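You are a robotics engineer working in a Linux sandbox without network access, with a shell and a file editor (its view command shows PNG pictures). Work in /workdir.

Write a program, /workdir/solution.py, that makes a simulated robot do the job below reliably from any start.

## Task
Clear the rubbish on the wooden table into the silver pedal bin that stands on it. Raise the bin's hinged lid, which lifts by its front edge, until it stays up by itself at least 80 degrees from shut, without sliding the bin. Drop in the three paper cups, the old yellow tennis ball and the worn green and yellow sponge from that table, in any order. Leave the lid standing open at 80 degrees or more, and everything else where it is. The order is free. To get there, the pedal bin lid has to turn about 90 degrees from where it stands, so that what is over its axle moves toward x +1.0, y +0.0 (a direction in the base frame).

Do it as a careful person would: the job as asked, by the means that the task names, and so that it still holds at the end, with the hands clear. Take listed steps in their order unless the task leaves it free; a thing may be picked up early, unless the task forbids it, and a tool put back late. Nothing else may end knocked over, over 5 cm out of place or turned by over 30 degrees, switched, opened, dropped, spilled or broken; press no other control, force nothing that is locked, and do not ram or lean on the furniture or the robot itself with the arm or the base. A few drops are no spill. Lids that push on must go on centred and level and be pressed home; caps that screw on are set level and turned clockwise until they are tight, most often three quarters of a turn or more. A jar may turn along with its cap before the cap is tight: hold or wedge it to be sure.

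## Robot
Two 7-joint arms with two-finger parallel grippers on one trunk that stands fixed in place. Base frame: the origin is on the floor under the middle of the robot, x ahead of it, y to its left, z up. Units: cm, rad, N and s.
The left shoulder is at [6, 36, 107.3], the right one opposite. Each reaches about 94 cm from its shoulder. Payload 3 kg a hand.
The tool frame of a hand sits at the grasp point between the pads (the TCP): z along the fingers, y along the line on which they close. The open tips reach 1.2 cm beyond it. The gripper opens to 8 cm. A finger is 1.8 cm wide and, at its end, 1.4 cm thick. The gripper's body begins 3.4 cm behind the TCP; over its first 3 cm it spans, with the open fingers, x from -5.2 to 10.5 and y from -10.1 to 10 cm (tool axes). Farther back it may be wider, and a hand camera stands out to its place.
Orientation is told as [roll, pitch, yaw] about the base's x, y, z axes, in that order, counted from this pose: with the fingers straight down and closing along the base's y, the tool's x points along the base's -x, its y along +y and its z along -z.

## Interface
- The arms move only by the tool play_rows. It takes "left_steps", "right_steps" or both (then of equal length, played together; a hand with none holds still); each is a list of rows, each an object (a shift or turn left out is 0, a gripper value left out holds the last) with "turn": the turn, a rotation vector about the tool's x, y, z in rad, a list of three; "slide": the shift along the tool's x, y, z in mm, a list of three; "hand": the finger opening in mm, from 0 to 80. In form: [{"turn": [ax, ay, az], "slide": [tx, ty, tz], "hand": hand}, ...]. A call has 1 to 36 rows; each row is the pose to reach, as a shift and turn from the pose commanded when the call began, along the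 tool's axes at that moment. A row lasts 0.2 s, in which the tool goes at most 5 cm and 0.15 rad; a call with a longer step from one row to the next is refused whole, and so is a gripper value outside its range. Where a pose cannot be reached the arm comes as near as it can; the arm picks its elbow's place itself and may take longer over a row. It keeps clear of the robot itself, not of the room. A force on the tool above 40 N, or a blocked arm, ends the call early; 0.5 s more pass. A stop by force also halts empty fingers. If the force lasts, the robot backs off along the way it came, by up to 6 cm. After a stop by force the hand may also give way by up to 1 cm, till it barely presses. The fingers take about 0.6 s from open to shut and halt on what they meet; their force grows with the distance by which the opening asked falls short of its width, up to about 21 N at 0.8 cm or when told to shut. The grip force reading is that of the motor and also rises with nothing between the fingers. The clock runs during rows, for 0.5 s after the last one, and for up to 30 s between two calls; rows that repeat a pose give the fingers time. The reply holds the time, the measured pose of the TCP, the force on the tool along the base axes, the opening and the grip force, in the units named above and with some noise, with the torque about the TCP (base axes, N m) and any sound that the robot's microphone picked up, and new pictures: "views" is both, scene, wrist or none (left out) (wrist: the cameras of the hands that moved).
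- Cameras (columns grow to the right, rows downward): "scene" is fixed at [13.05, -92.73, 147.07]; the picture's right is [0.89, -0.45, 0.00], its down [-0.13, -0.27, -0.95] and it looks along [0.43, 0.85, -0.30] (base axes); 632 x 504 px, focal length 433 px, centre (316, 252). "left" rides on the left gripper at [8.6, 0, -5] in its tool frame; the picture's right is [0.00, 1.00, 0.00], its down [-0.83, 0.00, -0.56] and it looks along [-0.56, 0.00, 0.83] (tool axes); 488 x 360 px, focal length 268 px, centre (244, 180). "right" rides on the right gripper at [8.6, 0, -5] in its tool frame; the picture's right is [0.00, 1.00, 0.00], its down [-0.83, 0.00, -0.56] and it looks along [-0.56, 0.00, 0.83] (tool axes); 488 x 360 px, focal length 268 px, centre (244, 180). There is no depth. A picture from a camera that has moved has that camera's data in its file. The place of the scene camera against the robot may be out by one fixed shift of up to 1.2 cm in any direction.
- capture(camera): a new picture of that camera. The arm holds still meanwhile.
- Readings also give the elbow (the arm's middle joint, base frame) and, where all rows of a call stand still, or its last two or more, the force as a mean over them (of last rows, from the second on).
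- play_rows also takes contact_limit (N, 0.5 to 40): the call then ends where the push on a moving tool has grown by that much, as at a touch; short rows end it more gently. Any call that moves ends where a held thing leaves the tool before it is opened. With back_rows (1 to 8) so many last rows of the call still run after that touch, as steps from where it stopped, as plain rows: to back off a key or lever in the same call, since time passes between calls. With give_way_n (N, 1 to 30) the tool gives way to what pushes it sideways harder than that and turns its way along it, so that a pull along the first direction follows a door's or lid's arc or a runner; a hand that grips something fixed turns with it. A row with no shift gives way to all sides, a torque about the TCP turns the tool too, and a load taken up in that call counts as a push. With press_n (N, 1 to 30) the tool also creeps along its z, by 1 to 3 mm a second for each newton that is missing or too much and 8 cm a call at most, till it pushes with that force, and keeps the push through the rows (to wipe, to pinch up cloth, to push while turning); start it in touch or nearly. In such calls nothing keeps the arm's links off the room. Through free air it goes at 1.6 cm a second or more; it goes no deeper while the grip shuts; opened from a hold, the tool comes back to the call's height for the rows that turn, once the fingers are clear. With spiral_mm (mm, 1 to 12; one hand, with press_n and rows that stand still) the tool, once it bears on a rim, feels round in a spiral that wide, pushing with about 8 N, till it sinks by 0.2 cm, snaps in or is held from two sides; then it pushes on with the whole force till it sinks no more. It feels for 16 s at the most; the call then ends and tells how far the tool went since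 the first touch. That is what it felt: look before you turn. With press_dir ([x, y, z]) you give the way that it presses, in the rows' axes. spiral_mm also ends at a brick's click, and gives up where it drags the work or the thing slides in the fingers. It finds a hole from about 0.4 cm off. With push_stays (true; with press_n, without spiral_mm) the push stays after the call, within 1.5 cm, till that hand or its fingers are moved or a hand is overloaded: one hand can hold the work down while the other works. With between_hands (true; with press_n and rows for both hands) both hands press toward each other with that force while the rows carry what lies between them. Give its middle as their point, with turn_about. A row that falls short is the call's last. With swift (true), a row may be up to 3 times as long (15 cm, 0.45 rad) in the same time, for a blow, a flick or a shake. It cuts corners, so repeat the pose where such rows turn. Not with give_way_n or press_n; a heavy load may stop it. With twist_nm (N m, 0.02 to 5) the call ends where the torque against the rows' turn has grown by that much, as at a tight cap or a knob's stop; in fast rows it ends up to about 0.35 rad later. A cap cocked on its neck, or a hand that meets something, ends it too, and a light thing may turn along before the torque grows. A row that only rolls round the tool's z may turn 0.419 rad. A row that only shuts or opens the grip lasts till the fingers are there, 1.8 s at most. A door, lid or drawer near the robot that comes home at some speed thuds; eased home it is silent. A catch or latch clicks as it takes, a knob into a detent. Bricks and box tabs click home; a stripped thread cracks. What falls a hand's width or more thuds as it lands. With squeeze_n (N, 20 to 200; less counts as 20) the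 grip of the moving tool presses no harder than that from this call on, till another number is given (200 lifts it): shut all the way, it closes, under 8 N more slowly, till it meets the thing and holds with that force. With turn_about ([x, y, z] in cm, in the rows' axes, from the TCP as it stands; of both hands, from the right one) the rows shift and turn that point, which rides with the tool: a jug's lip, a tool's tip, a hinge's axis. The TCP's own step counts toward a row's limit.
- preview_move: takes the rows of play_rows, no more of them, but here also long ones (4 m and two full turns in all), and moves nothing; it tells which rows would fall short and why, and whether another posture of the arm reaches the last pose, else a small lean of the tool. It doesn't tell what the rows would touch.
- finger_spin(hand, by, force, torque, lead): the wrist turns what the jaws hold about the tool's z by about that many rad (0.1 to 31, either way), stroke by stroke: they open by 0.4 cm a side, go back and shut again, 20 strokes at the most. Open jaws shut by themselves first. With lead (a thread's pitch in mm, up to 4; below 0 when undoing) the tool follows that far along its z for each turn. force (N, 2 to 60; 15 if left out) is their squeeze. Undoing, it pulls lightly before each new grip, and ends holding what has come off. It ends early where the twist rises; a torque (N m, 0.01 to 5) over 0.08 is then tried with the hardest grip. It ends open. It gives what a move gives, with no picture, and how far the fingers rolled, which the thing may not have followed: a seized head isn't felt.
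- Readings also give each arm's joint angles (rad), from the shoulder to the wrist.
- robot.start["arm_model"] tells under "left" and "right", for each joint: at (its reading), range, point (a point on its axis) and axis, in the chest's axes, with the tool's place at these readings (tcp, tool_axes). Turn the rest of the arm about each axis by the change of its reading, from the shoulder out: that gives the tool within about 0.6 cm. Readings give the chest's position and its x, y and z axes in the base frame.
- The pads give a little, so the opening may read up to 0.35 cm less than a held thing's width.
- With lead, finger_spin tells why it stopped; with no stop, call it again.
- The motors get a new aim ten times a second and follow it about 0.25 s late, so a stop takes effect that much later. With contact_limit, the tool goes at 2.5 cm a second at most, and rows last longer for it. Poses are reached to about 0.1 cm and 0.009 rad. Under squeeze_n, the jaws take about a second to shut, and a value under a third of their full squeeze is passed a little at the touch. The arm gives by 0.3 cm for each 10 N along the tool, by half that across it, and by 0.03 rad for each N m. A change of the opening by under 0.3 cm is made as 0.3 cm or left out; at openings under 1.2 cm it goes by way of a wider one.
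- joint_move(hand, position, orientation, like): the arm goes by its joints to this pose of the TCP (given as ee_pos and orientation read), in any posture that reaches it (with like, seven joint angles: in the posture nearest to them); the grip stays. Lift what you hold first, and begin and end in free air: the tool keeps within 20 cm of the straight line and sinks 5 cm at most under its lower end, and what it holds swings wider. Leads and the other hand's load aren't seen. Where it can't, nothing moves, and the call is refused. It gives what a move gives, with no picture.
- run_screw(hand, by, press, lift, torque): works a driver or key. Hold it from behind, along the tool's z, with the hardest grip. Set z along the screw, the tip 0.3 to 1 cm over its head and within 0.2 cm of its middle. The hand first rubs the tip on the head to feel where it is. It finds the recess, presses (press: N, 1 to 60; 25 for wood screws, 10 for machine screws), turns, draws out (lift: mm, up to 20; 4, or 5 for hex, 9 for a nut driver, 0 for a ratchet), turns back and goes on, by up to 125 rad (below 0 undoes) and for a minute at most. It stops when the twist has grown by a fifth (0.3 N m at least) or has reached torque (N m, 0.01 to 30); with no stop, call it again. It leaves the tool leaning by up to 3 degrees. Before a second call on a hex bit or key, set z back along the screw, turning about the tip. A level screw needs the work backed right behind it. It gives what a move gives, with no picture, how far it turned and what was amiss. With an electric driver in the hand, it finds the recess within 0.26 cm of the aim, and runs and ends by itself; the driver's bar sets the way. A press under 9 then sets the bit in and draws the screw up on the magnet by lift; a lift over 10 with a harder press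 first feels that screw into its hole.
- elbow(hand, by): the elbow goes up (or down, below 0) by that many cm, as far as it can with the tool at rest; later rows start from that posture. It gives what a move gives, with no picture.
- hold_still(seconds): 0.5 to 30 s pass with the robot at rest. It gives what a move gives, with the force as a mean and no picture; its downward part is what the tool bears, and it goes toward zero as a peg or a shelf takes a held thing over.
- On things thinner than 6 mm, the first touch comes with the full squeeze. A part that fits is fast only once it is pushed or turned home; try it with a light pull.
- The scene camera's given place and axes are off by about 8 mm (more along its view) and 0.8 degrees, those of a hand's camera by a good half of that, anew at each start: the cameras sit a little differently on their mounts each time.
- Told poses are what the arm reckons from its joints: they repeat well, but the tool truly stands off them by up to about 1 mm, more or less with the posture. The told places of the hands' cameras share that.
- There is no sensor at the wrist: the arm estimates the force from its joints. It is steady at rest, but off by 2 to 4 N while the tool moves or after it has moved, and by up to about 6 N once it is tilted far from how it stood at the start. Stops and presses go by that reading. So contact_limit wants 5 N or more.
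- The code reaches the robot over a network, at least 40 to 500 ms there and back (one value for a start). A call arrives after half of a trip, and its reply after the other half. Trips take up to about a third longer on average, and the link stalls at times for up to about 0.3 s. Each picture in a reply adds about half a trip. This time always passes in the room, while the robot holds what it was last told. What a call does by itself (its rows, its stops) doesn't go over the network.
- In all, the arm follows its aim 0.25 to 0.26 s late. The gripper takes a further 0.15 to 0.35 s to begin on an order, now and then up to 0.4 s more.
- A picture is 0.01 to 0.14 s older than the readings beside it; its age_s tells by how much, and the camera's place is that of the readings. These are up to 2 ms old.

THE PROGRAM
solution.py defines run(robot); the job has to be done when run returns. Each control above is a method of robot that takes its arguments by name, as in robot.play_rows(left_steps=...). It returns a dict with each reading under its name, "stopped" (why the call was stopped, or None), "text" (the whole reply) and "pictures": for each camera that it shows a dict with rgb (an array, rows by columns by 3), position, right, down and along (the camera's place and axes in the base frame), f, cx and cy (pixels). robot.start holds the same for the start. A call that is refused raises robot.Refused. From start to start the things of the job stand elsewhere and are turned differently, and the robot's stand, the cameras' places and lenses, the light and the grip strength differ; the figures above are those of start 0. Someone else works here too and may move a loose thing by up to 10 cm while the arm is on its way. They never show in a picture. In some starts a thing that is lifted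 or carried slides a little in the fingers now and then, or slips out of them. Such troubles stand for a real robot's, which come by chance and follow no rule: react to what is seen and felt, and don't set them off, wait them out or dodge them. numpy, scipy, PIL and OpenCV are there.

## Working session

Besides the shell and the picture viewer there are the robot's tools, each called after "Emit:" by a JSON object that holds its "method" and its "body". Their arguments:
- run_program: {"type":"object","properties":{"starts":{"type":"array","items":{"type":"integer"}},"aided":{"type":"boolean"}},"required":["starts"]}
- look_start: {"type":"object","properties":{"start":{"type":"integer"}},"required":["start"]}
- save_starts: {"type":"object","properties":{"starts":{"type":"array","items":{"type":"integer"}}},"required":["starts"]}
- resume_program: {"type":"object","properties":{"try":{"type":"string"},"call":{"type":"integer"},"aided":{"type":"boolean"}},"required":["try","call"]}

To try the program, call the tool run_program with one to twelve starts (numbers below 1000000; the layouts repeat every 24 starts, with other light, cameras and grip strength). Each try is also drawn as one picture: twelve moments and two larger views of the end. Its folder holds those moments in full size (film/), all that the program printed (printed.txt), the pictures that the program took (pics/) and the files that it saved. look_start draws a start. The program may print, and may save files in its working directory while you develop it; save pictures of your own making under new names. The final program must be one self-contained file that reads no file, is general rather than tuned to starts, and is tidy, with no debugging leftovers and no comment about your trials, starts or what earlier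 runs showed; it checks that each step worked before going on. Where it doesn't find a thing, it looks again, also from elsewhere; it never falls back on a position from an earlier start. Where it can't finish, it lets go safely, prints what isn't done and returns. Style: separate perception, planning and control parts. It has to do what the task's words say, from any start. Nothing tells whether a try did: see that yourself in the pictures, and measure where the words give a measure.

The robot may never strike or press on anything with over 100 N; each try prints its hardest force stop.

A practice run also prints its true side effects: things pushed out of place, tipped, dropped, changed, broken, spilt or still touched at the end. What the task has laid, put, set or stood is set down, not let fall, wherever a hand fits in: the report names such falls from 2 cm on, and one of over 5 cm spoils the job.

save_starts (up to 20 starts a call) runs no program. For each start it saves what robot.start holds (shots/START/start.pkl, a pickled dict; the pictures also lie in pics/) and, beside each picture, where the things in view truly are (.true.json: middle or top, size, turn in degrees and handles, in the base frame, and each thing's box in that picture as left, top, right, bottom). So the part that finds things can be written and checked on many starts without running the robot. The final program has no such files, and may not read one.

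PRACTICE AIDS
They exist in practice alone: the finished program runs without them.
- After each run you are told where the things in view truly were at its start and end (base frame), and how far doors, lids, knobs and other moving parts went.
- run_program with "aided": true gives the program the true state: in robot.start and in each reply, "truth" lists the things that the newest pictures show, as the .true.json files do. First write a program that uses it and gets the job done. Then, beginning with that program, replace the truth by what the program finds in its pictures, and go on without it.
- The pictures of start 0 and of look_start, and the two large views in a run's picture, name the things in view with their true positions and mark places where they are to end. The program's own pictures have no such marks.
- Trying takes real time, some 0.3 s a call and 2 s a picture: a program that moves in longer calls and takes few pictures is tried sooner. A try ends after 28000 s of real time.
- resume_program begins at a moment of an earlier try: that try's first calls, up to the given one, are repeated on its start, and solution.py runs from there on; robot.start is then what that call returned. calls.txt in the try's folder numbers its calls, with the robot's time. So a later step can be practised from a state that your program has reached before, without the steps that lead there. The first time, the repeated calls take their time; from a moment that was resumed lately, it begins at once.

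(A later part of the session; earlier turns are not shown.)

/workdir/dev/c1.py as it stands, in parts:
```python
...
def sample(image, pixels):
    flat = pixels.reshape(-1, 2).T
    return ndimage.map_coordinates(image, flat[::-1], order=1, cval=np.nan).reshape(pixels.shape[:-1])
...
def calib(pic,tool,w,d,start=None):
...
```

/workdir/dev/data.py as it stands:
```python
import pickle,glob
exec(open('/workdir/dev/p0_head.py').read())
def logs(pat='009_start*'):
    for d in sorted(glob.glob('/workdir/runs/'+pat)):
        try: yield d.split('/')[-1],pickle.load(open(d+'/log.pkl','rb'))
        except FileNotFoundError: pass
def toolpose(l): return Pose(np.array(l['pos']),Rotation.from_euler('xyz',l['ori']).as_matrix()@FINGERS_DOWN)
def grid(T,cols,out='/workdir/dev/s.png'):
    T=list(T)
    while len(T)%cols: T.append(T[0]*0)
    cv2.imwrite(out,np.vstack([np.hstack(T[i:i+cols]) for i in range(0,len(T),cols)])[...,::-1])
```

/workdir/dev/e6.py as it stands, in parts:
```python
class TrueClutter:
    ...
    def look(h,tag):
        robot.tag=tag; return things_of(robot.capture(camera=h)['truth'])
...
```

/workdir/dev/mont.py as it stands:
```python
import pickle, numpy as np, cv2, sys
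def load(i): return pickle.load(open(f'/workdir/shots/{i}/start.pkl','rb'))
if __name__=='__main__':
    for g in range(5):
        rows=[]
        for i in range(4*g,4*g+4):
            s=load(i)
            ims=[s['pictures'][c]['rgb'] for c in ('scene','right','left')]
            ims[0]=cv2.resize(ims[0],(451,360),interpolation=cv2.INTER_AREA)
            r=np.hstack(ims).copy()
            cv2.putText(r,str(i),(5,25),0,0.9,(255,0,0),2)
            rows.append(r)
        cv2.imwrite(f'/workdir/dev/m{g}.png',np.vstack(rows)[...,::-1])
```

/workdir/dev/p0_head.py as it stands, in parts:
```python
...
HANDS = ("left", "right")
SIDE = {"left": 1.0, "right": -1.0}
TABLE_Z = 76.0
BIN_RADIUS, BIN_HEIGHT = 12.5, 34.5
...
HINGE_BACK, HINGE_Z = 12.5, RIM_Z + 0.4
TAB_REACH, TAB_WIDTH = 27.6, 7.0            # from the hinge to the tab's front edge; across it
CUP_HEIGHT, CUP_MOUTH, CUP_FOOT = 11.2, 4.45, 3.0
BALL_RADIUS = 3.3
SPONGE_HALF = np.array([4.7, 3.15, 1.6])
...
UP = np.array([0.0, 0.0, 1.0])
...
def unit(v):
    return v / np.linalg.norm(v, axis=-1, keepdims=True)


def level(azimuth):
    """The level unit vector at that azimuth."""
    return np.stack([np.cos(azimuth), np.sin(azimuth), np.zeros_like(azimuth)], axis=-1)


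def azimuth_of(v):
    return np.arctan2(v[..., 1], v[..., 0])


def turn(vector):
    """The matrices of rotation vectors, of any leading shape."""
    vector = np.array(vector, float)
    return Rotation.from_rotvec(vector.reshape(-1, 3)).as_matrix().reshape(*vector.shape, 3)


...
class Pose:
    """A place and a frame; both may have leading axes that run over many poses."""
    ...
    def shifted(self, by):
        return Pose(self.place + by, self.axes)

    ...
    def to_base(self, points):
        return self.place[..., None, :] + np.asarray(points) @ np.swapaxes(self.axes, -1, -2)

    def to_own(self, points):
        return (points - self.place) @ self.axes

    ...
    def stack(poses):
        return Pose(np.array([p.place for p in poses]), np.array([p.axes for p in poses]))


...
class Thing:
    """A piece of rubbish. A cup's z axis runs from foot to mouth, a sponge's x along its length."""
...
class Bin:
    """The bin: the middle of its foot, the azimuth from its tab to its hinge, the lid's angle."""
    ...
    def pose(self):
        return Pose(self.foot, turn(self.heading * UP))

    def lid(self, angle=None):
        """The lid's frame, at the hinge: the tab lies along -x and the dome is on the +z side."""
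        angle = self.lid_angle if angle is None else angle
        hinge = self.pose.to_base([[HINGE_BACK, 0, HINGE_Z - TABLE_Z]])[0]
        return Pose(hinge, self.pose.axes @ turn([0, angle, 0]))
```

```bash
cd /workdir/dev; cat > c3.py <<'E'
from c1 import *
import c1
np.set_printoptions(precision=2,suppress=True,linewidth=170)
d=np.array([.87,.97,-.42,1.12,0.05])
def feats(rgb,s=0.8):
    L=np.log(cv2.GaussianBlur(rgb.astype(np.float32),(0,0),s)+6)
    F=np.stack([L[...,0]-L[...,1],L[...,2]-L[...,1],L.mean(2)],-1)
    m=np.array([.13,-.24])
    for _ in range(3):
        w=np.abs(F[...,:2]-m).max(-1)<0.08
        M=np.median(F[w],0); m=M[:2]
    return F-M,M
if __name__=='__main__':
  T=[]
  for name,L in list(logs())[:8]:
    e={h:calib(l['pic'],toolpose(l),l['width'],d)[0] for h in HANDS for l in [[l for l in L if l['cam']==h and l['tag']=='survey'][0]]}
    print(name,np.array([feats(l['pic']['rgb'])[1][:2] for l in L if l['cam']=='left' and l['tag'] in('survey','look','near')]).std(0),feats(L[2]['pic']['rgb'])[1],feats(L[3]['pic']['rgb'])[1])
    # cup profile
    for l in [l for l in L if l['tag'] in ('near',)]:
        pic=l['pic']; tool=toolpose(l); cam=Pose(np.array(pic['position'])+tool.axes@e[l['cam']],np.stack([pic['right'],pic['down'],pic['along']],1))
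        proj=lambda P:(lambda q:np.array([243.5,179.5])+pic['f']*q[...,:2]/q[...,2:])(cam.to_own(P))
        im=pic['rgb'].copy()
        for t in l['truth']:
            if t['name']=='paper cup' and np.linalg.norm(np.array(t['centre'])-tool.place)<16:
                for z,r in ((-5.6,3.0),(5.6,4.45),(2.6,4.1),(-4.2,3.25)):
                    for q in proj(np.array(t['centre'])+r*level(np.linspace(0,6.283,40))+z*UP): cv2.circle(im,tuple(np.int32(q+.5)),1,(255,0,0),-1)
                T.append(im[20:340,120:])
  grid(T[:20],5)
E
python3 c3.py
```

```text
009_start10 [0.   0.01] [ 0.16 -0.26  5.03] [ 0.12 -0.25  4.87]
009_start2 [0. 0.] [ 0.15 -0.28  4.74] [ 0.15 -0.22  4.76]
009_start3 [0.   0.01] [ 0.14 -0.27  5.08] [ 0.16 -0.26  4.98]
009_start4 [0.01 0.01] [ 0.08 -0.22  4.85] [ 0.09 -0.22  4.88]
009_start5 [0. 0.] [ 0.11 -0.24  4.8 ] [ 0.14 -0.23  4.78]
009_start7 [0. 0.] [ 0.13 -0.26  4.85] [ 0.06 -0.21  4.83]
009_start8 [0.   0.01] [ 0.12 -0.27  4.98] [ 0.12 -0.27  4.84]
009_start9 [0.01 0.01] [ 0.1  -0.23  4.67] [ 0.12 -0.24  4.85]
```

View /workdir/dev/s.png

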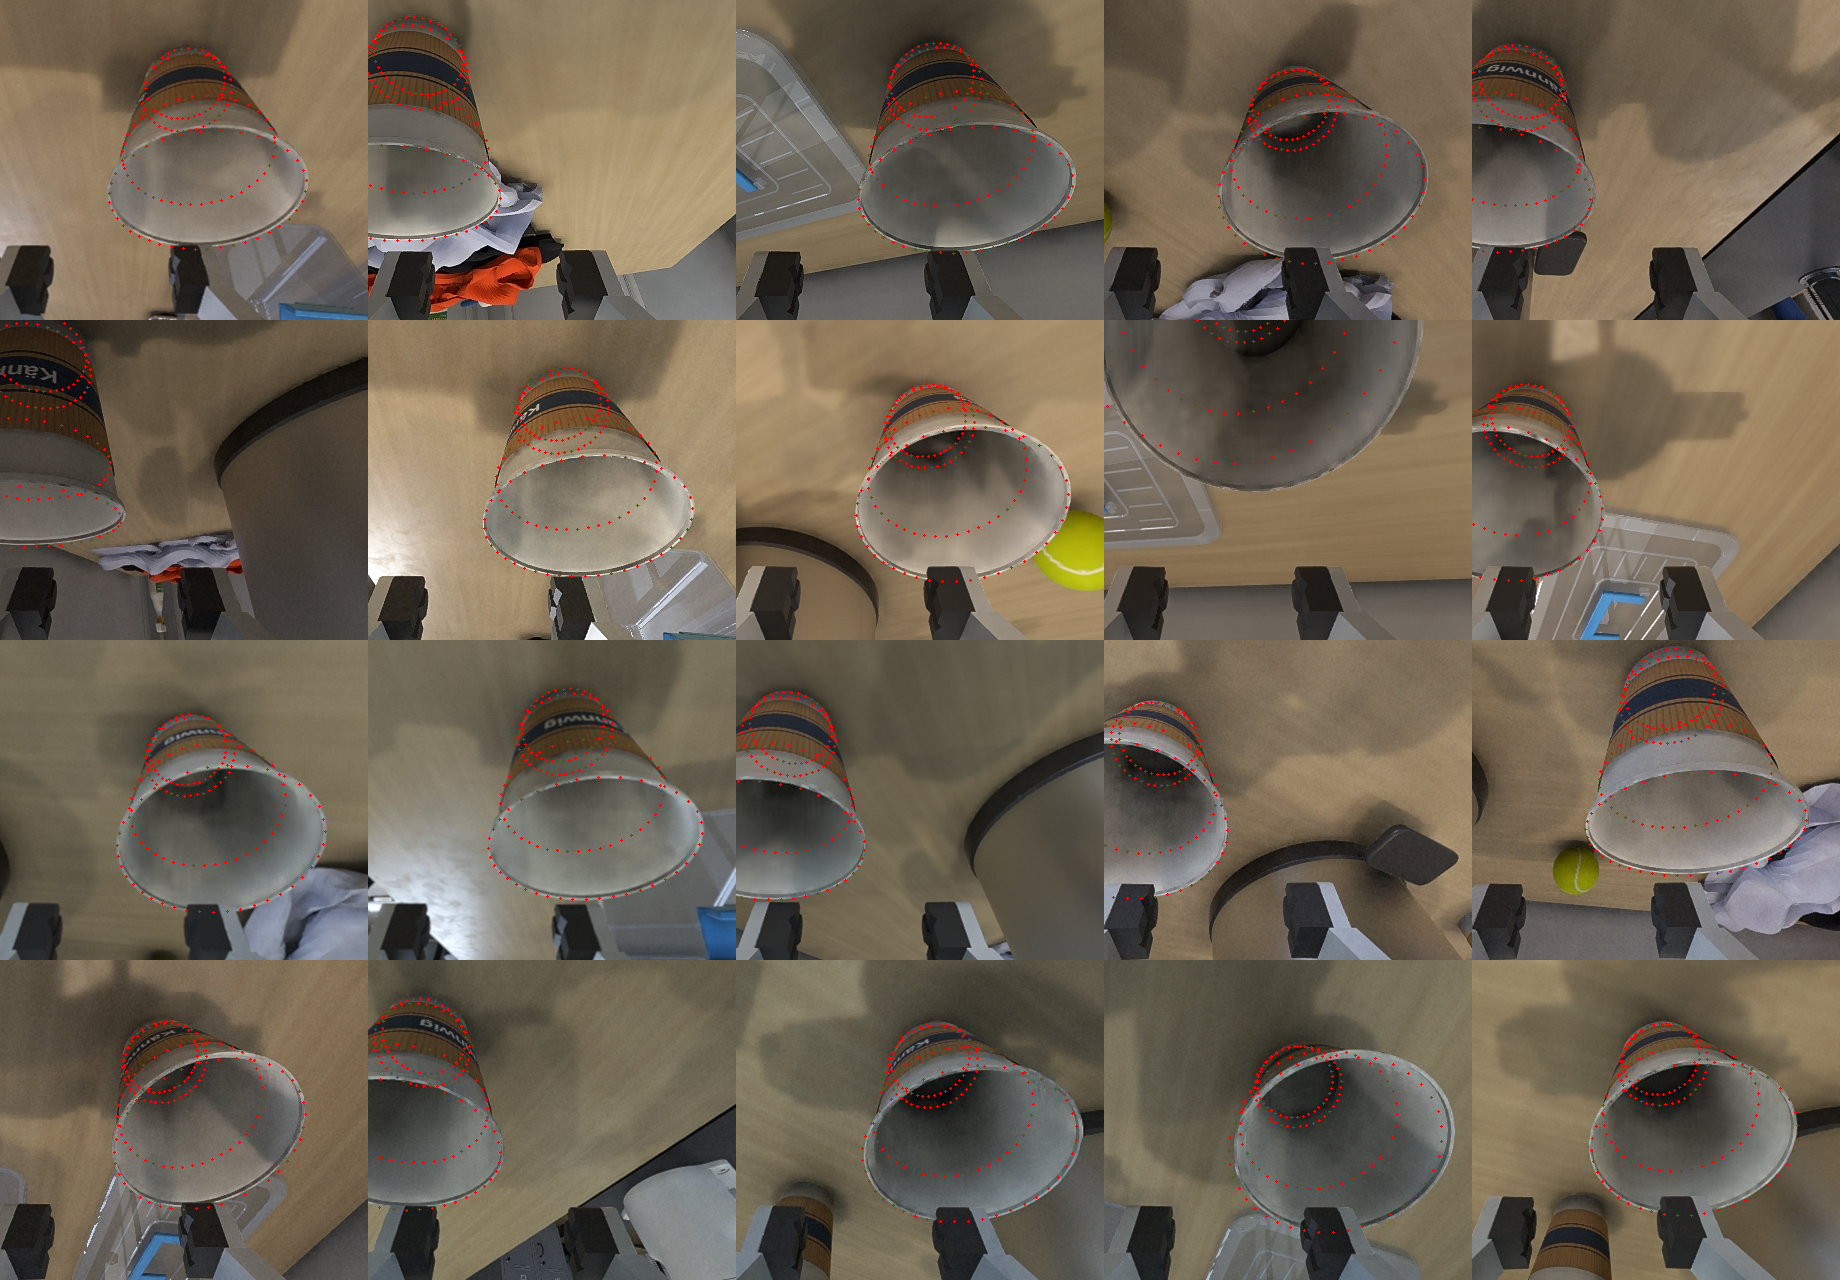

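```bash
cd /workdir/dev; cat > c4.py <<'E'
from c3 import *
from collections import defaultdict
S=defaultdict(list); prof=[]
for name,L in list(logs('00[79]_*')):
    e={h:calib(l['pic'],toolpose(l),l['width'],d)[0] for h in HANDS for l in [[l for l in L if l['cam']==h and l['tag']=='survey'][0]]}
    for l in [l for l in L if l['tag'] in ('near','look','survey','staging')]:
        pic=l['pic']; tool=toolpose(l); cam=Pose(np.array(pic['position'])+tool.axes@e[l['cam']],np.stack([pic['right'],pic['down'],pic['along']],1))
        proj=lambda P:(lambda q:np.array([243.5,179.5])+pic['f']*q[...,:2]/np.maximum(q[...,2:],1))(cam.to_own(P))
        F,M=feats(pic['rgb']); far='far' if l['tag'] in('survey','staging') else 'near'
        def add(k,P):
            v=np.stack([sample(F[...,i],proj(P)) for i in range(3)],-1); v=v[~np.isnan(v[:,0])]; S[k,far]+=list(v)
        for t in l['truth']:
            c=np.array(t['centre']); own=(c[1]-[x for x in L[0]['truth']+L[1]['truth'] if x['name']=='pedal bin'][0]['centre'][1])*SIDE[l['cam']]>0
            if c[2]>90 or not own or (far=='near' and np.linalg.norm(c-tool.place)>22): continue
            if t['name']=='paper cup':
                add('mouth',c+3.6*level(np.linspace(0,6.283,20))+5.6*UP)
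                v=cam.place-c; az=azimuth_of(v); steep=v[2]/np.linalg.norm(v[:2])
                if steep<1.6:
                    for k,z in (('band',4.3),('sleeve',2.2),('navy',-0.4),('sleeve2',-3.0)): add(k,c+np.interp(z,[-5.6,5.6],[3,4.3])*level(az+np.linspace(-.7,.7,9))+z*UP)
                    if far=='near':
                        z=np.linspace(-6,6,61)[:,None]; P=c+np.interp(z,[-5.6,5.6],[3,4.3])*level(az)+z*UP
                        prof.append(np.stack([sample(F[...,i],proj(P)) for i in range(3)],-1))
            if t['name']=='tennis ball': add('ball',c+2.4*level(np.linspace(0,6.283,20))@cam.axes.T)
            if t['name']=='sponge':
                C=np.array(t['corners']); C[:,2]=79.2; add('green',c*[1,1,0]+[0,0,79.2]+np.vstack([k*(C-C.mean(0)) for k in (.3,.7)]))
                for i in range(4):
                    m=(C[i]+C[i-1])/2; n=unit((m-c)*[1,1,0]); m[2]=77.3
                    if n@unit(cam.place-m)>0.35: add('yellow',m+np.linspace(-.3,.3,5)[:,None]*((C[i]-C[i-1])))
for k in sorted(S):
    v=np.array(S[k]); print(k,len(v),*[np.percentile(v[:,i],[3,15,50,85,97]) for i in range(3)])
print(np.c_[np.linspace(-6,6,61),np.nanmedian(prof,0)].T)
E
python3 c4.py
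```

```text
('ball', 'far') 1617 [-0.2  -0.19 -0.16 -0.04  0.02] [-2.07 -1.89 -1.25 -0.01  0.13] [-0.93 -0.76 -0.4  -0.22  0.04]
('ball', 'near') 440 [-0.23 -0.21 -0.19 -0.16 -0.1 ] [-2.14 -2.03 -1.87 -1.6   0.13] [-1.01 -0.85 -0.59 -0.39 -0.01]
('band', 'far') 1440 [-0.09 -0.07 -0.02  0.01  0.03] [-0.03 -0.01  0.08  0.15  0.18] [-0.47 -0.35 -0.22 -0.03  0.06]
('band', 'near') 119 [-0.11 -0.1  -0.07 -0.04 -0.02] [0.08 0.13 0.16 0.19 0.21] [-0.2  -0.15  0.07  0.29  0.4 ]
('green', 'far') 674 [-0.68 -0.62 -0.    0.02  0.03] [-0.2  -0.17 -0.02  0.04  0.13] [-0.88 -0.78 -0.36 -0.21 -0.07]
('green', 'near') 24 [-0.71 -0.69 -0.61 -0.06 -0.  ] [-1.66 -0.21 -0.17 -0.03  0.07] [-0.97 -0.88 -0.79 -0.19 -0.07]
('mouth', 'far') 4931 [-0.11 -0.09 -0.07  0.    0.02] [-0.01  0.03  0.13  0.16  0.2 ] [-0.54 -0.33 -0.08  0.19  0.33]
('mouth', 'near') 893 [-0.14 -0.12 -0.1  -0.07 -0.05] [0.1  0.13 0.17 0.2  0.23] [-1.19 -0.5   0.04  0.31  0.44]
('navy', 'far') 1451 [-0.1  -0.03  0.01  0.07  0.13] [-0.08 -0.02  0.04  0.17  0.29] [-1.43 -1.17 -0.45 -0.22 -0.06]
('navy', 'near') 148 [-0.32 -0.28 -0.13 -0.04  0.09] [0.02 0.14 0.26 0.42 0.49] [-1.27 -1.13 -0.67 -0.06  0.12]
('sleeve', 'far') 1449 [-0.04 -0.02  0.01  0.14  0.17] [-0.2  -0.13 -0.01  0.08  0.13] [-0.93 -0.69 -0.34 -0.17 -0.05]
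('sleeve', 'near') 140 [-0.09 -0.03  0.15  0.18  0.2 ] [-0.27 -0.23 -0.17  0.16  0.21] [-0.73 -0.65 -0.32 -0.09 -0.  ]
('sleeve2', 'far') 1452 [-0.04 -0.01  0.03  0.14  0.18] [-0.23 -0.13 -0.01  0.06  0.11] [-1.07 -0.83 -0.43 -0.22 -0.07]
('sleeve2', 'near') 152 [-0.12 -0.06  0.15  0.17  0.19] [-0.26 -0.21 -0.14  0.08  0.2 ] [-0.95 -0.74 -0.43 -0.09  0.12]
('yellow', 'far') 333 [-0.06 -0.03  0.01  0.02  0.03] [-0.34 -0.04 -0.01  0.05  0.14] [-0.63 -0.47 -0.37 -0.26 -0.12]
('yellow', 'near') 5 [-0.21 -0.2  -0.19 -0.18 -0.16] [-2.11 -2.1  -1.94 -0.78 -0.41] [-0.66 -0.65 -0.62 -0.15  0.01]
[[-6.   -5.8  -5.6  -5.4  -5.2  -5.   -4.8  -4.6  -4.4  -4.2  -4.   -3.8  -3.6  -3.4  -3.2  -3.   -2.8  -2.6  -2.4  -2.2  -2.   -1.8  -1.6  -1.4  -1.2  -1.   -0.8
  -0.6  -0.4  -0.2   0.    0.2   0.4   0.6   0.8   1.    1.2   1.4   1.6   1.8   2.    2.2   2.4   2.6   2.8   3.    3.2   3.4   3.6   3.8   4.    4.2   4.4   4.6
   4.8   5.    5.2   5.4   5.6   5.8   6.  ]
 [-0.03 -0.05 -0.06 -0.07 -0.07 -0.06 -0.06 -0.05 -0.05 -0.05 -0.02 -0.02  0.08  0.15  0.14  0.15  0.15  0.14  0.14  0.14  0.12  0.11  0.07 -0.03 -0.05 -0.13 -0.13
  -0.15 -0.18 -0.15 -0.17 -0.12 -0.03  0.01  0.11  0.14  0.15  0.16  0.16  0.16  0.16  0.16  0.16  0.15  0.12  0.02 -0.04 -0.05 -0.06 -0.06 -0.06 -0.06 -0.06 -0.06
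  -0.08 -0.09 -0.09 -0.09 -0.08 -0.08 -0.08]
 [ 0.06  0.08  0.13  0.16  0.16  0.16  0.15  0.15  0.14  0.11  0.07  0.05 -0.05 -0.15 -0.15 -0.15 -0.14 -0.13 -0.13 -0.11 -0.08 -0.04  0.06  0.14  0.18  0.2   0.26
   0.28  0.3   0.29  0.28  0.3   0.17  0.13 -0.05 -0.06 -0.1  -0.19 -0.19 -0.2  -0.2  -0.2  -0.18 -0.16 -0.11  0.05  0.13  0.15  0.16  0.14  0.14  0.15  0.15  0.15
   0.16  0.19  0.19  0.16  0.13  0.13  0.13]
 [-0.53 -0.48 -0.41 -0.33 -0.31 -0.29 -0.25 -0.24 -0.22 -0.25 -0.26 -0.24 -0.33 -0.4  -0.37 -0.38 -0.36 -0.34 -0.32 -0.32 -0.3  -0.29 -0.65 -0.41 -0.76 -0.69 -0.66
  -0.73 -0.7  -0.69 -0.71 -0.7  -0.75 -0.58 -0.37 -0.54 -0.39 -0.33 -0.33 -0.34 -0.33 -0.32 -0.31 -0.31 -0.26 -0.24 -0.08 -0.02 -0.   -0.05 -0.05 -0.04 -0.05  0.14
   0.14  0.05  0.08 -0.04 -0.15 -0.36 -0.33]]
```

```bash
cd /workdir/dev; python3 - <<'E'
s=open('c4.py').read()
s=s.replace("if c[2]>90 or","if np.linalg.norm((c-[x for x in L[0]['truth']+L[1]['truth'] if x['name']=='pedal bin'][0]['centre'])[:2])<13 or c[2]>90 or").replace(">22): continue",">26): continue").replace("or not own or","or (far=='far' and not own and t['name']!='sponge') or")
s=s[:s.index("print(np.c_")]
open('c4.py','w').write(s)
E
python3 c4.py
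```

```text
('ball', 'far') 1357 [-0.2  -0.19 -0.17 -0.14 -0.08] [-2.09 -1.91 -1.48 -0.63  0.  ] [-0.94 -0.79 -0.49 -0.2   0.06]
('ball', 'near') 560 [-0.22 -0.21 -0.18 -0.15 -0.09] [-2.18 -2.05 -1.87 -0.9   0.17] [-1.01 -0.85 -0.58 -0.33  0.15]
('band', 'far') 720 [-0.1  -0.08 -0.06 -0.02  0.06] [-0.    0.08  0.14  0.17  0.18] [-0.59 -0.31 -0.13  0.02  0.09]
('band', 'near') 263 [-0.14 -0.1  -0.07 -0.04 -0.02] [0.06 0.09 0.16 0.2  0.25] [-0.45 -0.22 -0.04  0.28  0.37]
('green', 'far') 328 [-0.7  -0.67 -0.62 -0.55 -0.5 ] [-0.22 -0.2  -0.17 -0.14 -0.11] [-0.97 -0.86 -0.78 -0.71 -0.64]
('green', 'near') 160 [-0.7  -0.65 -0.58 -0.49 -0.39] [-0.2  -0.18 -0.13 -0.06 -0.01] [-1.12 -1.03 -0.88 -0.7  -0.53]
('mouth', 'far') 3296 [-0.11 -0.09 -0.08 -0.06 -0.04] [0.09 0.12 0.14 0.17 0.21] [-0.7  -0.25  0.07  0.23  0.35]
('mouth', 'near') 1338 [-0.13 -0.11 -0.09 -0.07 -0.05] [0.1  0.13 0.16 0.19 0.22] [-1.14 -0.41  0.08  0.31  0.44]
('navy', 'far') 727 [-0.12 -0.06  0.03  0.11  0.14] [-0.09 -0.03  0.11  0.23  0.32] [-1.49 -1.33 -1.03 -0.71 -0.48]
('navy', 'near') 300 [-0.32 -0.28 -0.2  -0.08  0.06] [0.05 0.18 0.35 0.45 0.49] [-1.32 -1.23 -0.95 -0.56 -0.02]
('sleeve', 'far') 724 [-0.04 -0.01  0.11  0.16  0.18] [-0.21 -0.17 -0.08  0.09  0.12] [-1.04 -0.79 -0.58 -0.22 -0.1 ]
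('sleeve', 'near') 276 [-0.05  0.14  0.17  0.19  0.21] [-0.31 -0.27 -0.19 -0.13  0.11] [-0.87 -0.71 -0.51 -0.21 -0.13]
('sleeve2', 'far') 729 [-0.02  0.06  0.11  0.16  0.21] [-0.28 -0.18 -0.06  0.03  0.08] [-1.13 -0.95 -0.73 -0.53 -0.39]
('sleeve2', 'near') 314 [-0.1   0.12  0.16  0.19  0.21] [-0.3  -0.26 -0.18 -0.09  0.19] [-0.87 -0.75 -0.6  -0.23 -0.03]
('yellow', 'far') 90 [-0.14 -0.11 -0.02  0.03  0.05] [-0.41 -0.38 -0.33 -0.3  -0.28] [-0.73 -0.64 -0.48 -0.23 -0.13]
('yellow', 'near') 35 [-0.04 -0.03  0.02  0.04  0.06] [-0.53 -0.5  -0.44 -0.33 -0.3 ] [-0.5  -0.46 -0.39 -0.32  0.09]
```

```bash
cd /workdir/dev; cat > c5.py <<'E'
from c3 import *
T=[]
def ring(r,z,n=60): return r*level(np.linspace(0,6.283,n))+z*UP
def rect(x0,x1,y,z): 
    C=np.array([[x0,-y,z],[x1,-y,z],[x1,y,z],[x0,y,z],[x0,-y,z]]); return np.vstack([np.linspace(C[i],C[i+1],6) for i in range(4)])
for name,L in list(logs())[1:4]:
    e={h:calib(l['pic'],toolpose(l),l['width'],d)[0] for h in HANDS for l in [[l for l in L if l['cam']==h and l['tag']=='survey'][0]]}
    b=np.array([x for x in L[0]['truth']+L[1]['truth'] if x['name']=='pedal bin'][0]['centre'])*[1,1,0]+76*UP
    for tag,i in (('overtab',0),('beforetab',0),('lidlook',0),('lidlook',1)):
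        l=[l for l in L if l['tag']==tag][i]
        pic=l['pic']; tool=toolpose(l); cam=Pose(np.array(pic['position'])+tool.axes@e[l['cam']],np.stack([pic['right'],pic['down'],pic['along']],1))
        proj=lambda P:(lambda q:np.array([243.5,179.5])+pic['f']*q[...,:2]/np.maximum(q[...,2:],1))(cam.to_own(P))
        im=pic['rgb'].copy()
        P=[ring(12.5,0),ring(12.5,34.5),rect(-17.5,-12.5,4.5,3.9)]
        if tag!='lidlook': P+=[rect(-15.1,-12.5,3.5,35.1)]
        else: P+=[Bin(b,0.).lid(np.radians(89)).to_base(ring(12.5,0)+[-12.5,0,0])-b]
        for q in proj(b+np.vstack(P)): cv2.circle(im,tuple(np.int32(q+.5)),1,(255,0,0),-1)
        T.append(im)
grid(T,4)
E
python3 c5.py
```

```text
(no output)
```

View /workdir/dev/s.png

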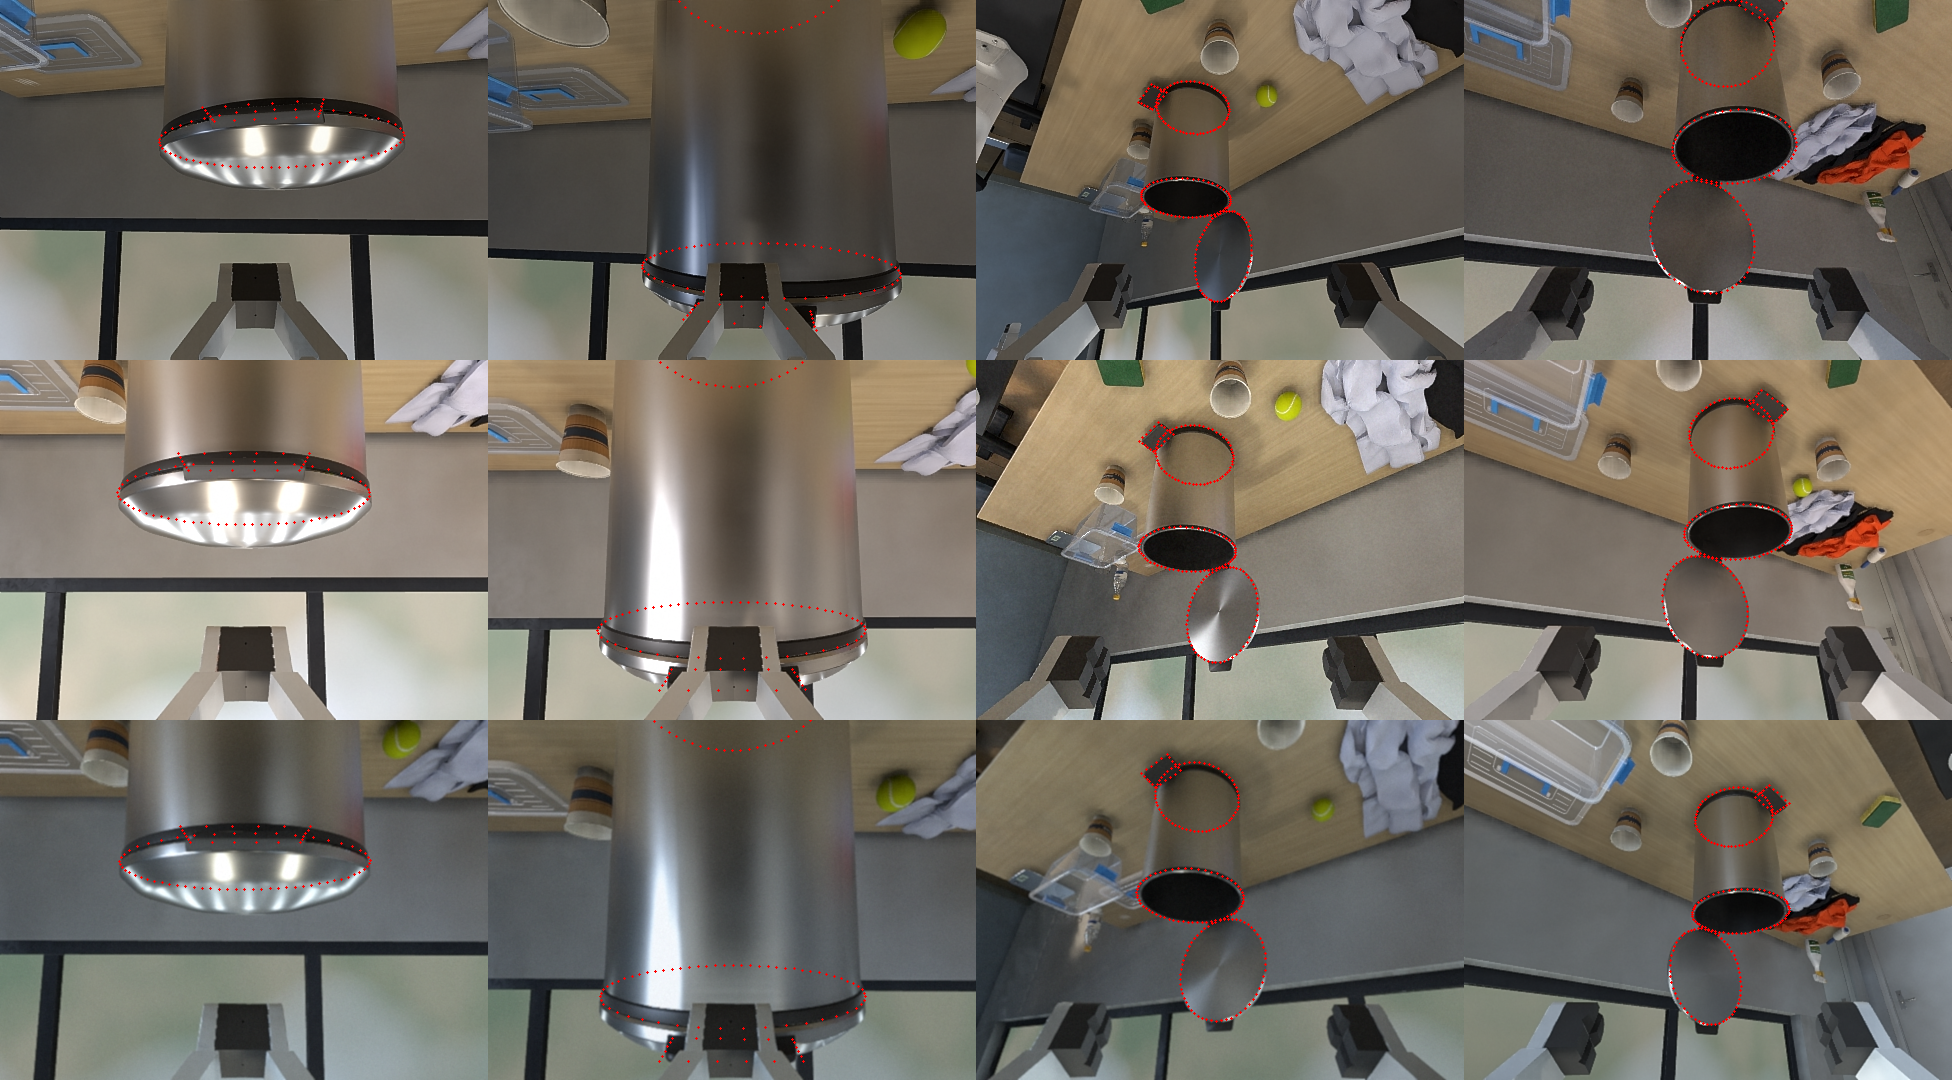

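```bash
cd /workdir/dev; python3 - <<'E'
s=open('p0_head.py').read()
s=s.replace('''        return Pose(self.foot, turn(self.heading * UP))
''','''        return Pose(self.foot, turn(np.multiply.outer(self.heading, UP)))
''')
s=s.replace('''        hinge = self.pose.to_base([[HINGE_BACK, 0, HINGE_Z - TABLE_Z]])[0]
        return Pose(hinge, self.pose.axes @ turn([0, angle, 0]))
''','''        hinge = self.pose.to_base([[HINGE_BACK, 0, HINGE_Z - TABLE_Z]])[..., 0, :]
        return Pose(hinge, self.pose.axes @ turn(np.multiply.outer(angle, [0, 1, 0])))
''')
open('p0_head.py','w').write(s)
E
cat > p1_see.py <<'E'
# ======================================================================================
# Perception
#
# Every thing is made of convex parts of one colour each. A pose fits a picture as well as each
# part's colour is found just inside the part's outline and not just outside it.
# ======================================================================================

COMPASS = level(np.linspace(0, 2 * np.pi, 24, endpoint=False))
OUTLINE_MARKS = 48


def ring(radius, *heights):
    return np.vstack([radius * COMPASS + z * UP for z in heights])


def block(xs, ys, zs):
    return np.array(list(product(xs, ys, zs)), float)


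@dataclass
class Part:
    """The hull of some points, its colour, and how far to either side of its outline to look."""
    points: np.ndarray
    colour: str
    reach: float = 1.0


SPONGE_CORNERS = block((-1, 1), (-1, 1), (-1, 1)) * (SPONGE_HALF - [0.8, 0.8, 0])
THING_PARTS = {
    "cup": [Part(np.vstack([ring(4.1, 3.0), ring(CUP_MOUTH, CUP_HEIGHT / 2)]), "paper"),
            Part(np.vstack([ring(3.35, -3.6), ring(4.2, 3.0)]), "sleeve")],
    "ball": [Part(BALL_RADIUS * np.vstack([ring(np.cos(a), np.sin(a))
                                           for a in np.linspace(-1.4, 1.4, 9)]), "felt")],
    "sponge": [Part((SPONGE_CORNERS[:, None] + 0.8 * COMPASS[::3]).reshape(-1, 3), "foam")]}
BIN_PARTS = [Part(ring(12.3, 0.0, 1.8), "dark", 0.8),
             Part(ring(BIN_RADIUS, BIN_HEIGHT - 1.2, BIN_HEIGHT), "dark", 0.8),
             Part(block((-17.5, -12.5), (-4.5, 4.5), (3.0, 4.4)), "dark")]
LID_PARTS = [Part(block((-TAB_REACH, -25.0), (-TAB_WIDTH / 2, TAB_WIDTH / 2), (0, 0.5)), "dark", 0.8),
             Part(ring(BIN_RADIUS, 0.0, 1.0) - [HINGE_BACK, 0, 0], "edge", 0.5)]

# How each kind can rest: its middle's height, its tilt, and the turn that brings it back on itself.
CUP_TAPER = np.arctan2(CUP_MOUTH - CUP_FOOT, CUP_HEIGHT)
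RESTS = {"cup": [(CUP_HEIGHT / 2, [0, 0, 0], 0), (CUP_HEIGHT / 2, [np.pi, 0, 0], 0),
                 ((CUP_MOUTH + CUP_FOOT) / 2, [0, np.pi / 2 - CUP_TAPER, 0], 2 * np.pi)],
         "ball": [(BALL_RADIUS, [0, 0, 0], 0)],
         "sponge": [(SPONGE_HALF[2], [0, 0, 0], np.pi), (SPONGE_HALF[1], [np.pi / 2, 0, 0], np.pi)]}


def colour_maps(rgb):
    """How much each pixel looks like each surface. Hues are taken against the table's own."""
    def over(value, low, high):
        return np.clip((value - low) / (high - low), 0, 1)

    red, green, blue = np.moveaxis(np.log(cv2.GaussianBlur(np.float32(rgb), (0, 0), 0.7) + 6), -1, 0)
    features = np.stack([red - green, blue - green, (red + green + blue) / 3], -1)
    wood = np.array([0.13, -0.24, 4.8])
    for _ in range(3):
        alike = np.abs(features - wood)[..., :2].max(-1) < 0.08
        if alike.sum() > 2000:
            wood = np.median(features[alike], axis=0)
    r, b, light = np.moveaxis(features - wood, -1, 0)
    brown = over(r, 0.04, 0.11) * over(r, 0.4, 0.28) * over(r - b, 0.05, 0.18)
    navy = over(light, -0.5, -0.8) * over(b - r, 0.1, 0.3)
    scourer = over(r, -0.2, -0.4) * over(b, 0.2, 0.05)
    yellow = over(b, -0.14, -0.28) * over(b, -0.9, -0.7) * over(r, 0.14, 0.08)
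    return {"paper": over(b - r, 0.05, 0.17) * over(b - r, 0.44, 0.34) * (1 - navy),
            "sleeve": np.maximum(brown, navy),
            "felt": over(b, -0.4, -0.9) * over(r, -0.03, -0.1),
            "foam": np.maximum(scourer, yellow),
            "table": over(np.hypot(r, b), 0.13, 0.07) * over(light, -1.3, -1.0),
            "dark": -light / 0.5, "edge": light / 0.2}


def outline(pixels):
    """Evenly spaced marks on the hull of each set of pixels, and the outward normals there."""
    corners = np.take_along_axis(pixels, np.argmax(pixels @ COMPASS[:, :2].T, -2)[..., None], -2)
    sides = np.roll(corners, -1, -2) - corners
    lengths = np.linalg.norm(sides, axis=-1) + 1e-9
    ends = np.cumsum(lengths, -1)
    spots = (np.arange(OUTLINE_MARKS) + 0.5) / OUTLINE_MARKS * ends[..., -1:]
    side = (spots[..., None] > ends[..., None, :]).sum(-1)
    along = np.take_along_axis(sides / lengths[..., None], side[..., None], -2)
    past = spots - np.take_along_axis(ends - lengths, side, -1)
    marks = np.take_along_axis(corners, side[..., None], -2) + past[..., None] * along
    return marks, along @ [[0, -1], [1, 0]]


def sample(image, pixels):
    """The image's values at those pixels, and NaN outside it."""
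    return ndimage.map_coordinates(image, np.moveaxis(pixels, -1, 0)[::-1], order=1, cval=np.nan)


class View:
    """A picture of a hand's camera; mount is how far that camera sits off its told place."""

    def __init__(self, picture, tool, opening, mount=np.zeros(3)):
        self.tool, self.opening = tool, opening
        self.camera = Pose(picture["position"] + tool.axes @ mount,
                           np.stack([picture["right"], picture["down"], picture["along"]], -1))
        self.focal, self.centre = picture["f"], np.array([picture["cx"], picture["cy"]]) - 0.5
        self.maps = colour_maps(picture["rgb"])

    def project(self, points):
        """The pixels and the depths of points."""
        own = self.camera.to_own(points)
        depth = np.maximum(own[..., 2], 1.0)
        return self.centre + self.focal * own[..., :2] / depth[..., None], depth

    def covered_by(self, points):
        mask = np.zeros(self.maps["table"].shape, np.uint8)
        pixels = np.clip(self.project(points)[0], -9999, 9999).round().astype(np.int32)
        return cv2.fillConvexPoly(mask, cv2.convexHull(pixels), 1) > 0

    def without_fingers(self):
        for side in (-1, 1):
            finger = np.vstack([block((-1.1, 1.1), (-0.1, 1.5), [1.3]), block((-1.2, 1.2), (0, 3), [-3.4])])
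            hidden = self.covered_by(self.tool.to_base((finger + [0, self.opening / 2, 0]) * [1, side, 1]))
            for image in self.maps.values():
                image[hidden] = np.nan
        return self

    def fit(self, parts, poses):
        """How well each pose fits, up to 1. What is out of sight counts only if it is much."""
        total = 0
        for part in parts:
            pixels, depth = self.project(poses.to_base(part.points))
            marks, normals = outline(pixels)
            reach = part.reach * self.focal / depth.mean(-1)[..., None, None]
            steps = np.array([np.maximum(share * reach, 1.0) * normals for share in (0.15, 0.4, 1.0)])
            image = self.maps[part.colour]
            contrast = np.clip(sample(image, marks - steps) - sample(image, marks + steps), -1, 1).mean(0)
            if part.colour == "edge":
                contrast = np.abs(contrast)
            seen = np.isfinite(contrast).sum(-1)
            total = total + np.nansum(contrast, -1) / np.maximum(seen, 0.7 * OUTLINE_MARKS)
        return total / len(parts)


def climb(score, starts, steps, rounds=7):
    """From each start, the nearby parameters of highest score, and that score."""
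    moves = np.array(list(product(*[(0, -step, step) if step else (0,) for step in steps])))
    for shrink in 0.6 ** np.arange(rounds):
        tries = starts[:, None] + shrink * moves
        scores = score(tries)
        starts = tries[np.arange(len(tries)), scores.argmax(1)]
    return starts, scores.max(1)


def search(score, grid, steps, apart, count):
    """The peaks of score, best first, climbed from the best rows of grid that lie well apart."""
    scores = np.concatenate([score(chunk) for chunk in np.array_split(grid, len(grid) // 1000 + 1)])
    starts = []
    while len(starts) < count and scores.max() > -np.inf:
        starts.append(grid[scores.argmax()])
        scores[np.linalg.norm(grid[:, :2] - starts[-1][:2], axis=1) < apart] = -np.inf
    peaks, scores = climb(score, np.array(starts), steps)
    order = np.argsort(-scores)
    return peaks[order], scores[order]


def find_mount(view):
    """How far the camera sits off its told place, in the tool's axes, by where it sees the pads."""
    pads = [Part(block((-0.87, 0.87), side * (view.opening / 2 + np.array([0.05, 0.97])), (-0.42, 1.12)),
                 "dark", 0.18) for side in (-1, 1)]

    def score(mounts):
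        return view.fit(pads, view.tool.shifted(-mounts @ view.tool.axes.T))

    span = np.linspace(-1.2, 1.2, 13)
    mounts, scores = search(score, block(span, span, span), [0.12] * 3, 0.1, 4)
    return mounts[0], scores[0]


def on_table(parameters, height):
    """The places of parameters that begin with x and y."""
    return np.concatenate([parameters[..., :2], np.full_like(parameters[..., :1], TABLE_Z + height)], -1)


def bin_of(parameters):
    return Bin(on_table(parameters, 0.0), parameters[..., 2], parameters[..., 3])


def bin_fit(views, parameters, body_parts, lid_parts):
    bins = bin_of(parameters)
    fits = [len(parts) * view.fit(parts, poses) for view in views
            for parts, poses in ((body_parts, bins.pose), (lid_parts, bins.lid())) if parts]
    return sum(fits) / len(views) / len(body_parts + lid_parts)


def find_bin(views):
    """The bin, taken to be shut, and how well it fits: first its place, then its heading."""
    grid = block(np.arange(35, 100), np.arange(-50, 51), [0])[:, [0, 1, 2, 2]]
    places = search(lambda p: bin_fit(views, p, BIN_PARTS[:2], []), grid, [0.5, 0.5, 0, 0], 3, 6)[0]
    grid = np.vstack([places + [0, 0, heading, 0] for heading in np.radians(np.arange(-180, 180, 4))])
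    peaks, scores = search(lambda p: bin_fit(views, p, BIN_PARTS, LID_PARTS[:1]), grid,
                           [0.3, 0.3, 0.03, 0], 1, 3)
    return bin_of(peaks[0]), scores[0]


def refind_bin(views, bin_, radius):
    """The bin's place anew, within that distance of where it was, and how well it fits."""
    span = np.linspace(-radius, radius, 2 * int(radius / 0.7) + 1)
    grid = block(span, span, [0])[:, [0, 1, 2, 2]] + [*bin_.foot[:2], bin_.heading, bin_.lid_angle]
    peaks, scores = search(lambda p: bin_fit(views, p, BIN_PARTS, []), grid, [0.35, 0.35, 0, 0], 1, 3)
    return bin_of(peaks[0]), scores[0]


def find_lid_angle(views, bin_):
    """The lid's angle and how well it fits."""
    grid = np.array([[*bin_.foot[:2], bin_.heading, angle] for angle in np.radians(np.arange(0, 100, 0.5))])
    scores = bin_fit(views, grid, [], LID_PARTS)
    return grid[scores.argmax(), 3], scores.max()


def find_things(view, kind, spots, count=6):
    """The things of that kind whose middles lie over these spots of the table, best first."""
    parts, found = THING_PARTS[kind], []
    for height, tilt, period in RESTS[kind]:
        def poses(parameters):
            return Pose(on_table(parameters, height), turn(parameters[..., 2:] * UP) @ turn(tilt))

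        pixels = view.project(on_table(spots, height))[0]
        likely = spots[sum(sample(view.maps[part.colour], pixels) for part in parts) > 0.3]
        if len(likely):
            grid = np.vstack([likely + yaw * UP for yaw in np.arange(0, period + 0.1, np.pi / 8)])
            peaks, scores = search(lambda p: view.fit(parts, poses(p)), grid,
                                   [0.6, 0.6, 0.15 if period else 0], 4, count)
            found += [Thing(kind, poses(peak), score) for peak, score in zip(peaks, scores)]
    return sorted(found, key=lambda thing: -thing.score)
E
cat > see.py <<'E'
from data import *
from mont import load
import time,sys
exec(open('/workdir/dev/p1_see.py').read())
np.set_printoptions(precision=2,suppress=True,linewidth=170)
def mounts(L):
    return {h:find_mount(View(l['pic'],toolpose(l),l['width'])) for h in HANDS for l in [[l for l in L if l['cam']==h and l['tag']=='survey'][0]]}
def view(l,M): return View(l['pic'],toolpose(l),l['width'],M[l['cam']][0]).without_fingers()
def truebin(L): return np.array([x for x in L[0]['truth']+L[1]['truth'] if x['name']=='pedal bin'][0]['centre'])*[1,1,0]+76*UP
E
cat > t1.py <<'E'
from see import *
for name,L in logs('00[79]_*'):
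    M=mounts(L); b=truebin(L); S=[view(l,M) for l in L if l['tag']=='survey']
    t0=time.time(); B,s=find_bin(S[:2]); t1=time.time()
    ov=[view(l,M) for l in L if l['tag']=='overtab']
    B2,s2=refind_bin(ov,B,2); B3,s3=refind_bin(S[2:4],B,11)
    ll=[view(l,M) for l in L if l['tag']=='lidlook']
    print(name,np.array([M[h][1] for h in HANDS]),(B.foot-b)[:2],'%.1f deg s%.2f %.1fs'%(np.degrees(B.heading),s,t1-t0),'over',(B2.foot-b)[:2],'%.2f'%s2,'open',(B3.foot-b)[:2],'%.2f'%s3,
      'lid',[('%.1f %.2f'%(np.degrees(a),s)) for a,s in [find_lid_angle(v,B2) for v in ([ll,ll[:1],ll[1:]] if ll else [])+[S[:2]]]])
E
python3 t1.py
```

```text
007_start0 [0.8  0.86] [ 0.27 -0.23] 0.6 deg s0.29 0.7s over [0.19 0.21] 0.21 open [ 0.17 -0.17] 0.26 lid ['86.0 0.49', '86.0 0.62', '45.5 0.49', '0.0 0.21']
007_start1 [0.63 0.8 ] [ 0.6  -0.38] -2.1 deg s0.26 0.7s over [0.81 0.07] 0.18 open [ 0.44 -0.46] 0.30 lid ['88.5 0.62', '89.5 0.76', '87.5 0.61', '0.5 0.23']
009_start10 [0.87 0.85] [0.04 0.06] 0.7 deg s0.38 0.7s over [0.56 0.15] 0.19 open [-0.04  0.1 ] 0.50 lid ['87.0 0.60', '82.0 0.57', '87.5 0.73', '0.0 0.52']
009_start2 [0.89 0.89] [ 0.22 -0.41] -0.6 deg s0.32 0.7s over [ 0.59 -0.18] 0.17 open [ 0.12 -0.29] 0.47 lid ['87.5 0.63', '87.5 0.69', '86.0 0.60', '0.0 0.37']
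009_start3 [0.91 0.89] [0.3  0.21] -0.6 deg s0.42 0.7s over [0.79 0.31] 0.20 open [0.07 0.29] 0.51 lid ['86.0 0.60', '87.0 0.65', '85.0 0.60', '0.0 0.58']
009_start4 [0.85 0.81] [ 0.44 -0.  ] -0.2 deg s0.37 0.7s over [1.02 0.11] 0.20 open [ 0.38 -0.06] 0.43 lid ['87.5 0.64', '86.5 0.59', '88.5 0.73', '0.0 0.55']
009_start5 [0.83 0.83] [ 0.35 -0.84] -0.7 deg s0.40 0.7s over [0.5  0.11] 0.17 open [ 0.2  -0.83] 0.43 lid ['88.0 0.62', '87.5 0.64', '88.0 0.60', '0.0 0.49']
009_start7 [0.89 0.88] [-0.21  0.18] -0.6 deg s0.33 0.7s over [0.35 0.16] 0.18 open [-0.3   0.16] 0.43 lid ['88.0 0.45', '88.5 0.57', '62.0 0.41', '0.0 0.55']
009_start8 [0.86 0.87] [-0.28 -0.16] 0.4 deg s0.32 0.7s over [0.7  0.05] 0.18 open [-0.67 -0.13] 0.34 lid ['84.0 0.43', '80.0 0.45', '89.5 0.61', '0.0 0.33']
009_start9 [0.81 0.74] [0.13 0.05] -0.9 deg s0.40 0.7s over [1.15 0.51] 0.19 open [0.02 0.05] 0.42 lid ['86.5 0.51', '88.0 0.67', '58.0 0.44', '0.0 0.43']
```

```bash
cd /workdir/dev; cat > t2.py <<'E'
from see import *
V={}
for name,L in logs('009_*'):
    M=mounts(L); b=truebin(L); n=0
    for l in L:
        tag=l['tag']
        if tag=='survey': n+=1; tag='shut' if n<=2 else 'open' if n<=4 else None
        if tag in('shut','open','overtab','beforetab','lidlook','look','released'):
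            v=view(l,M); v.maps={k:v.maps[k].astype(np.float32) for k in('dark','edge')}; V.setdefault(tag,[]).append((v,Bin(b,0.,0. if tag in('shut','overtab','beforetab') else np.radians(89.3))))
def opt(name,make,d0,tags,lid=False,reach=.5,col='dark'):
    def f(d): return np.mean([v.fit([Part(make(d),col,reach)],B.lid() if lid else B.pose) for t in tags for v,B in V[t]])
    d=np.array(d0,float); s0=f(d)
    for st in (.4,.4,.2,.2,.1,.1,.05):
        for k in range(len(d)):
            c=[d+np.eye(len(d))[k]*s*st for s in (0,-1,1)]; v=[f(x) for x in c]; d=c[np.argmax(v)]
    print(name,tags,d,'%.2f->%.2f'%(s0,max(v)))
for t in (['shut','open'],['look']): opt('foot',lambda d:ring(*d),[12.3,0,1.8],t)
for t in (['shut'],['overtab'],['beforetab'],['open'],['lidlook'],['released']): opt('band',lambda d:ring(*d),[12.5,33.3,34.5],t)
for t in (['shut','open'],['look']): opt('pedal',lambda d:block(d[:2],(-d[2],d[2]),d[3:]),[-17.5,-12.5,4.5,3,4.4],t)
for t in (['shut'],['lidlook']): opt('tab',lambda d:block(d[:2],(-d[2],d[2]),d[3:]),[-27.6,-25,3.5,0,.5],t,True)
opt('lid',lambda d:ring(d[0],d[1],d[2])-[d[3],0,0],[12.5,0,1,12.5],['lidlook'],True,.4,'edge')
E
python3 t2.py; cat > v3.py <<'E'
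from data import *
T=[]
for name,L in list(logs())[1:4]:
    l=[l for l in L if l['tag']=='overtab'][0]; T.append(cv2.resize((255*(l['pic']['rgb'][70:200,100:420]/255.)**.6).astype(np.uint8),None,fx=3,fy=3,interpolation=cv2.INTER_CUBIC))
    l=[l for l in L if l['tag']=='survey'][1]; T.append(cv2.resize((255*(l['pic']['rgb'][80:210,168:488]/255.)**.6).astype(np.uint8),None,fx=3,fy=3,interpolation=cv2.INTER_CUBIC))
grid(T,2)
E
python3 v3.py
```

```text
foot ['shut', 'open'] [12.7   0.05  1.  ] 0.17->0.26
foot ['look'] [12.65  0.15  1.2 ] 0.12->0.15
band ['shut'] [12.35 33.3  33.3 ] 0.22->0.28
band ['overtab'] [12.   33.35 33.85] 0.24->0.46
band ['beforetab'] [13.1 33.8 34.4] 0.13->0.24
band ['open'] [12.3  33.25 33.85] 0.46->0.59
band ['lidlook'] [11.8  32.85 34.15] 0.47->0.63
band ['released'] [12.   34.3  34.25] 0.13->0.20
pedal ['shut', 'open'] [-17.4 -12.1   4.7   2.9   3.9] 0.41->0.44
pedal ['look'] [-17.3 -12.3   4.3   3.    4.2] 0.06->0.08
tab ['shut'] [-26.95 -24.8    3.65  -0.15   0.45] 0.32->0.47
tab ['lidlook'] [-26.6  -24.7    3.4    0.25   0.6 ] 0.36->0.70
lid ['lidlook'] [12.5  -0.05  0.25 12.2 ] 0.69->0.72
```

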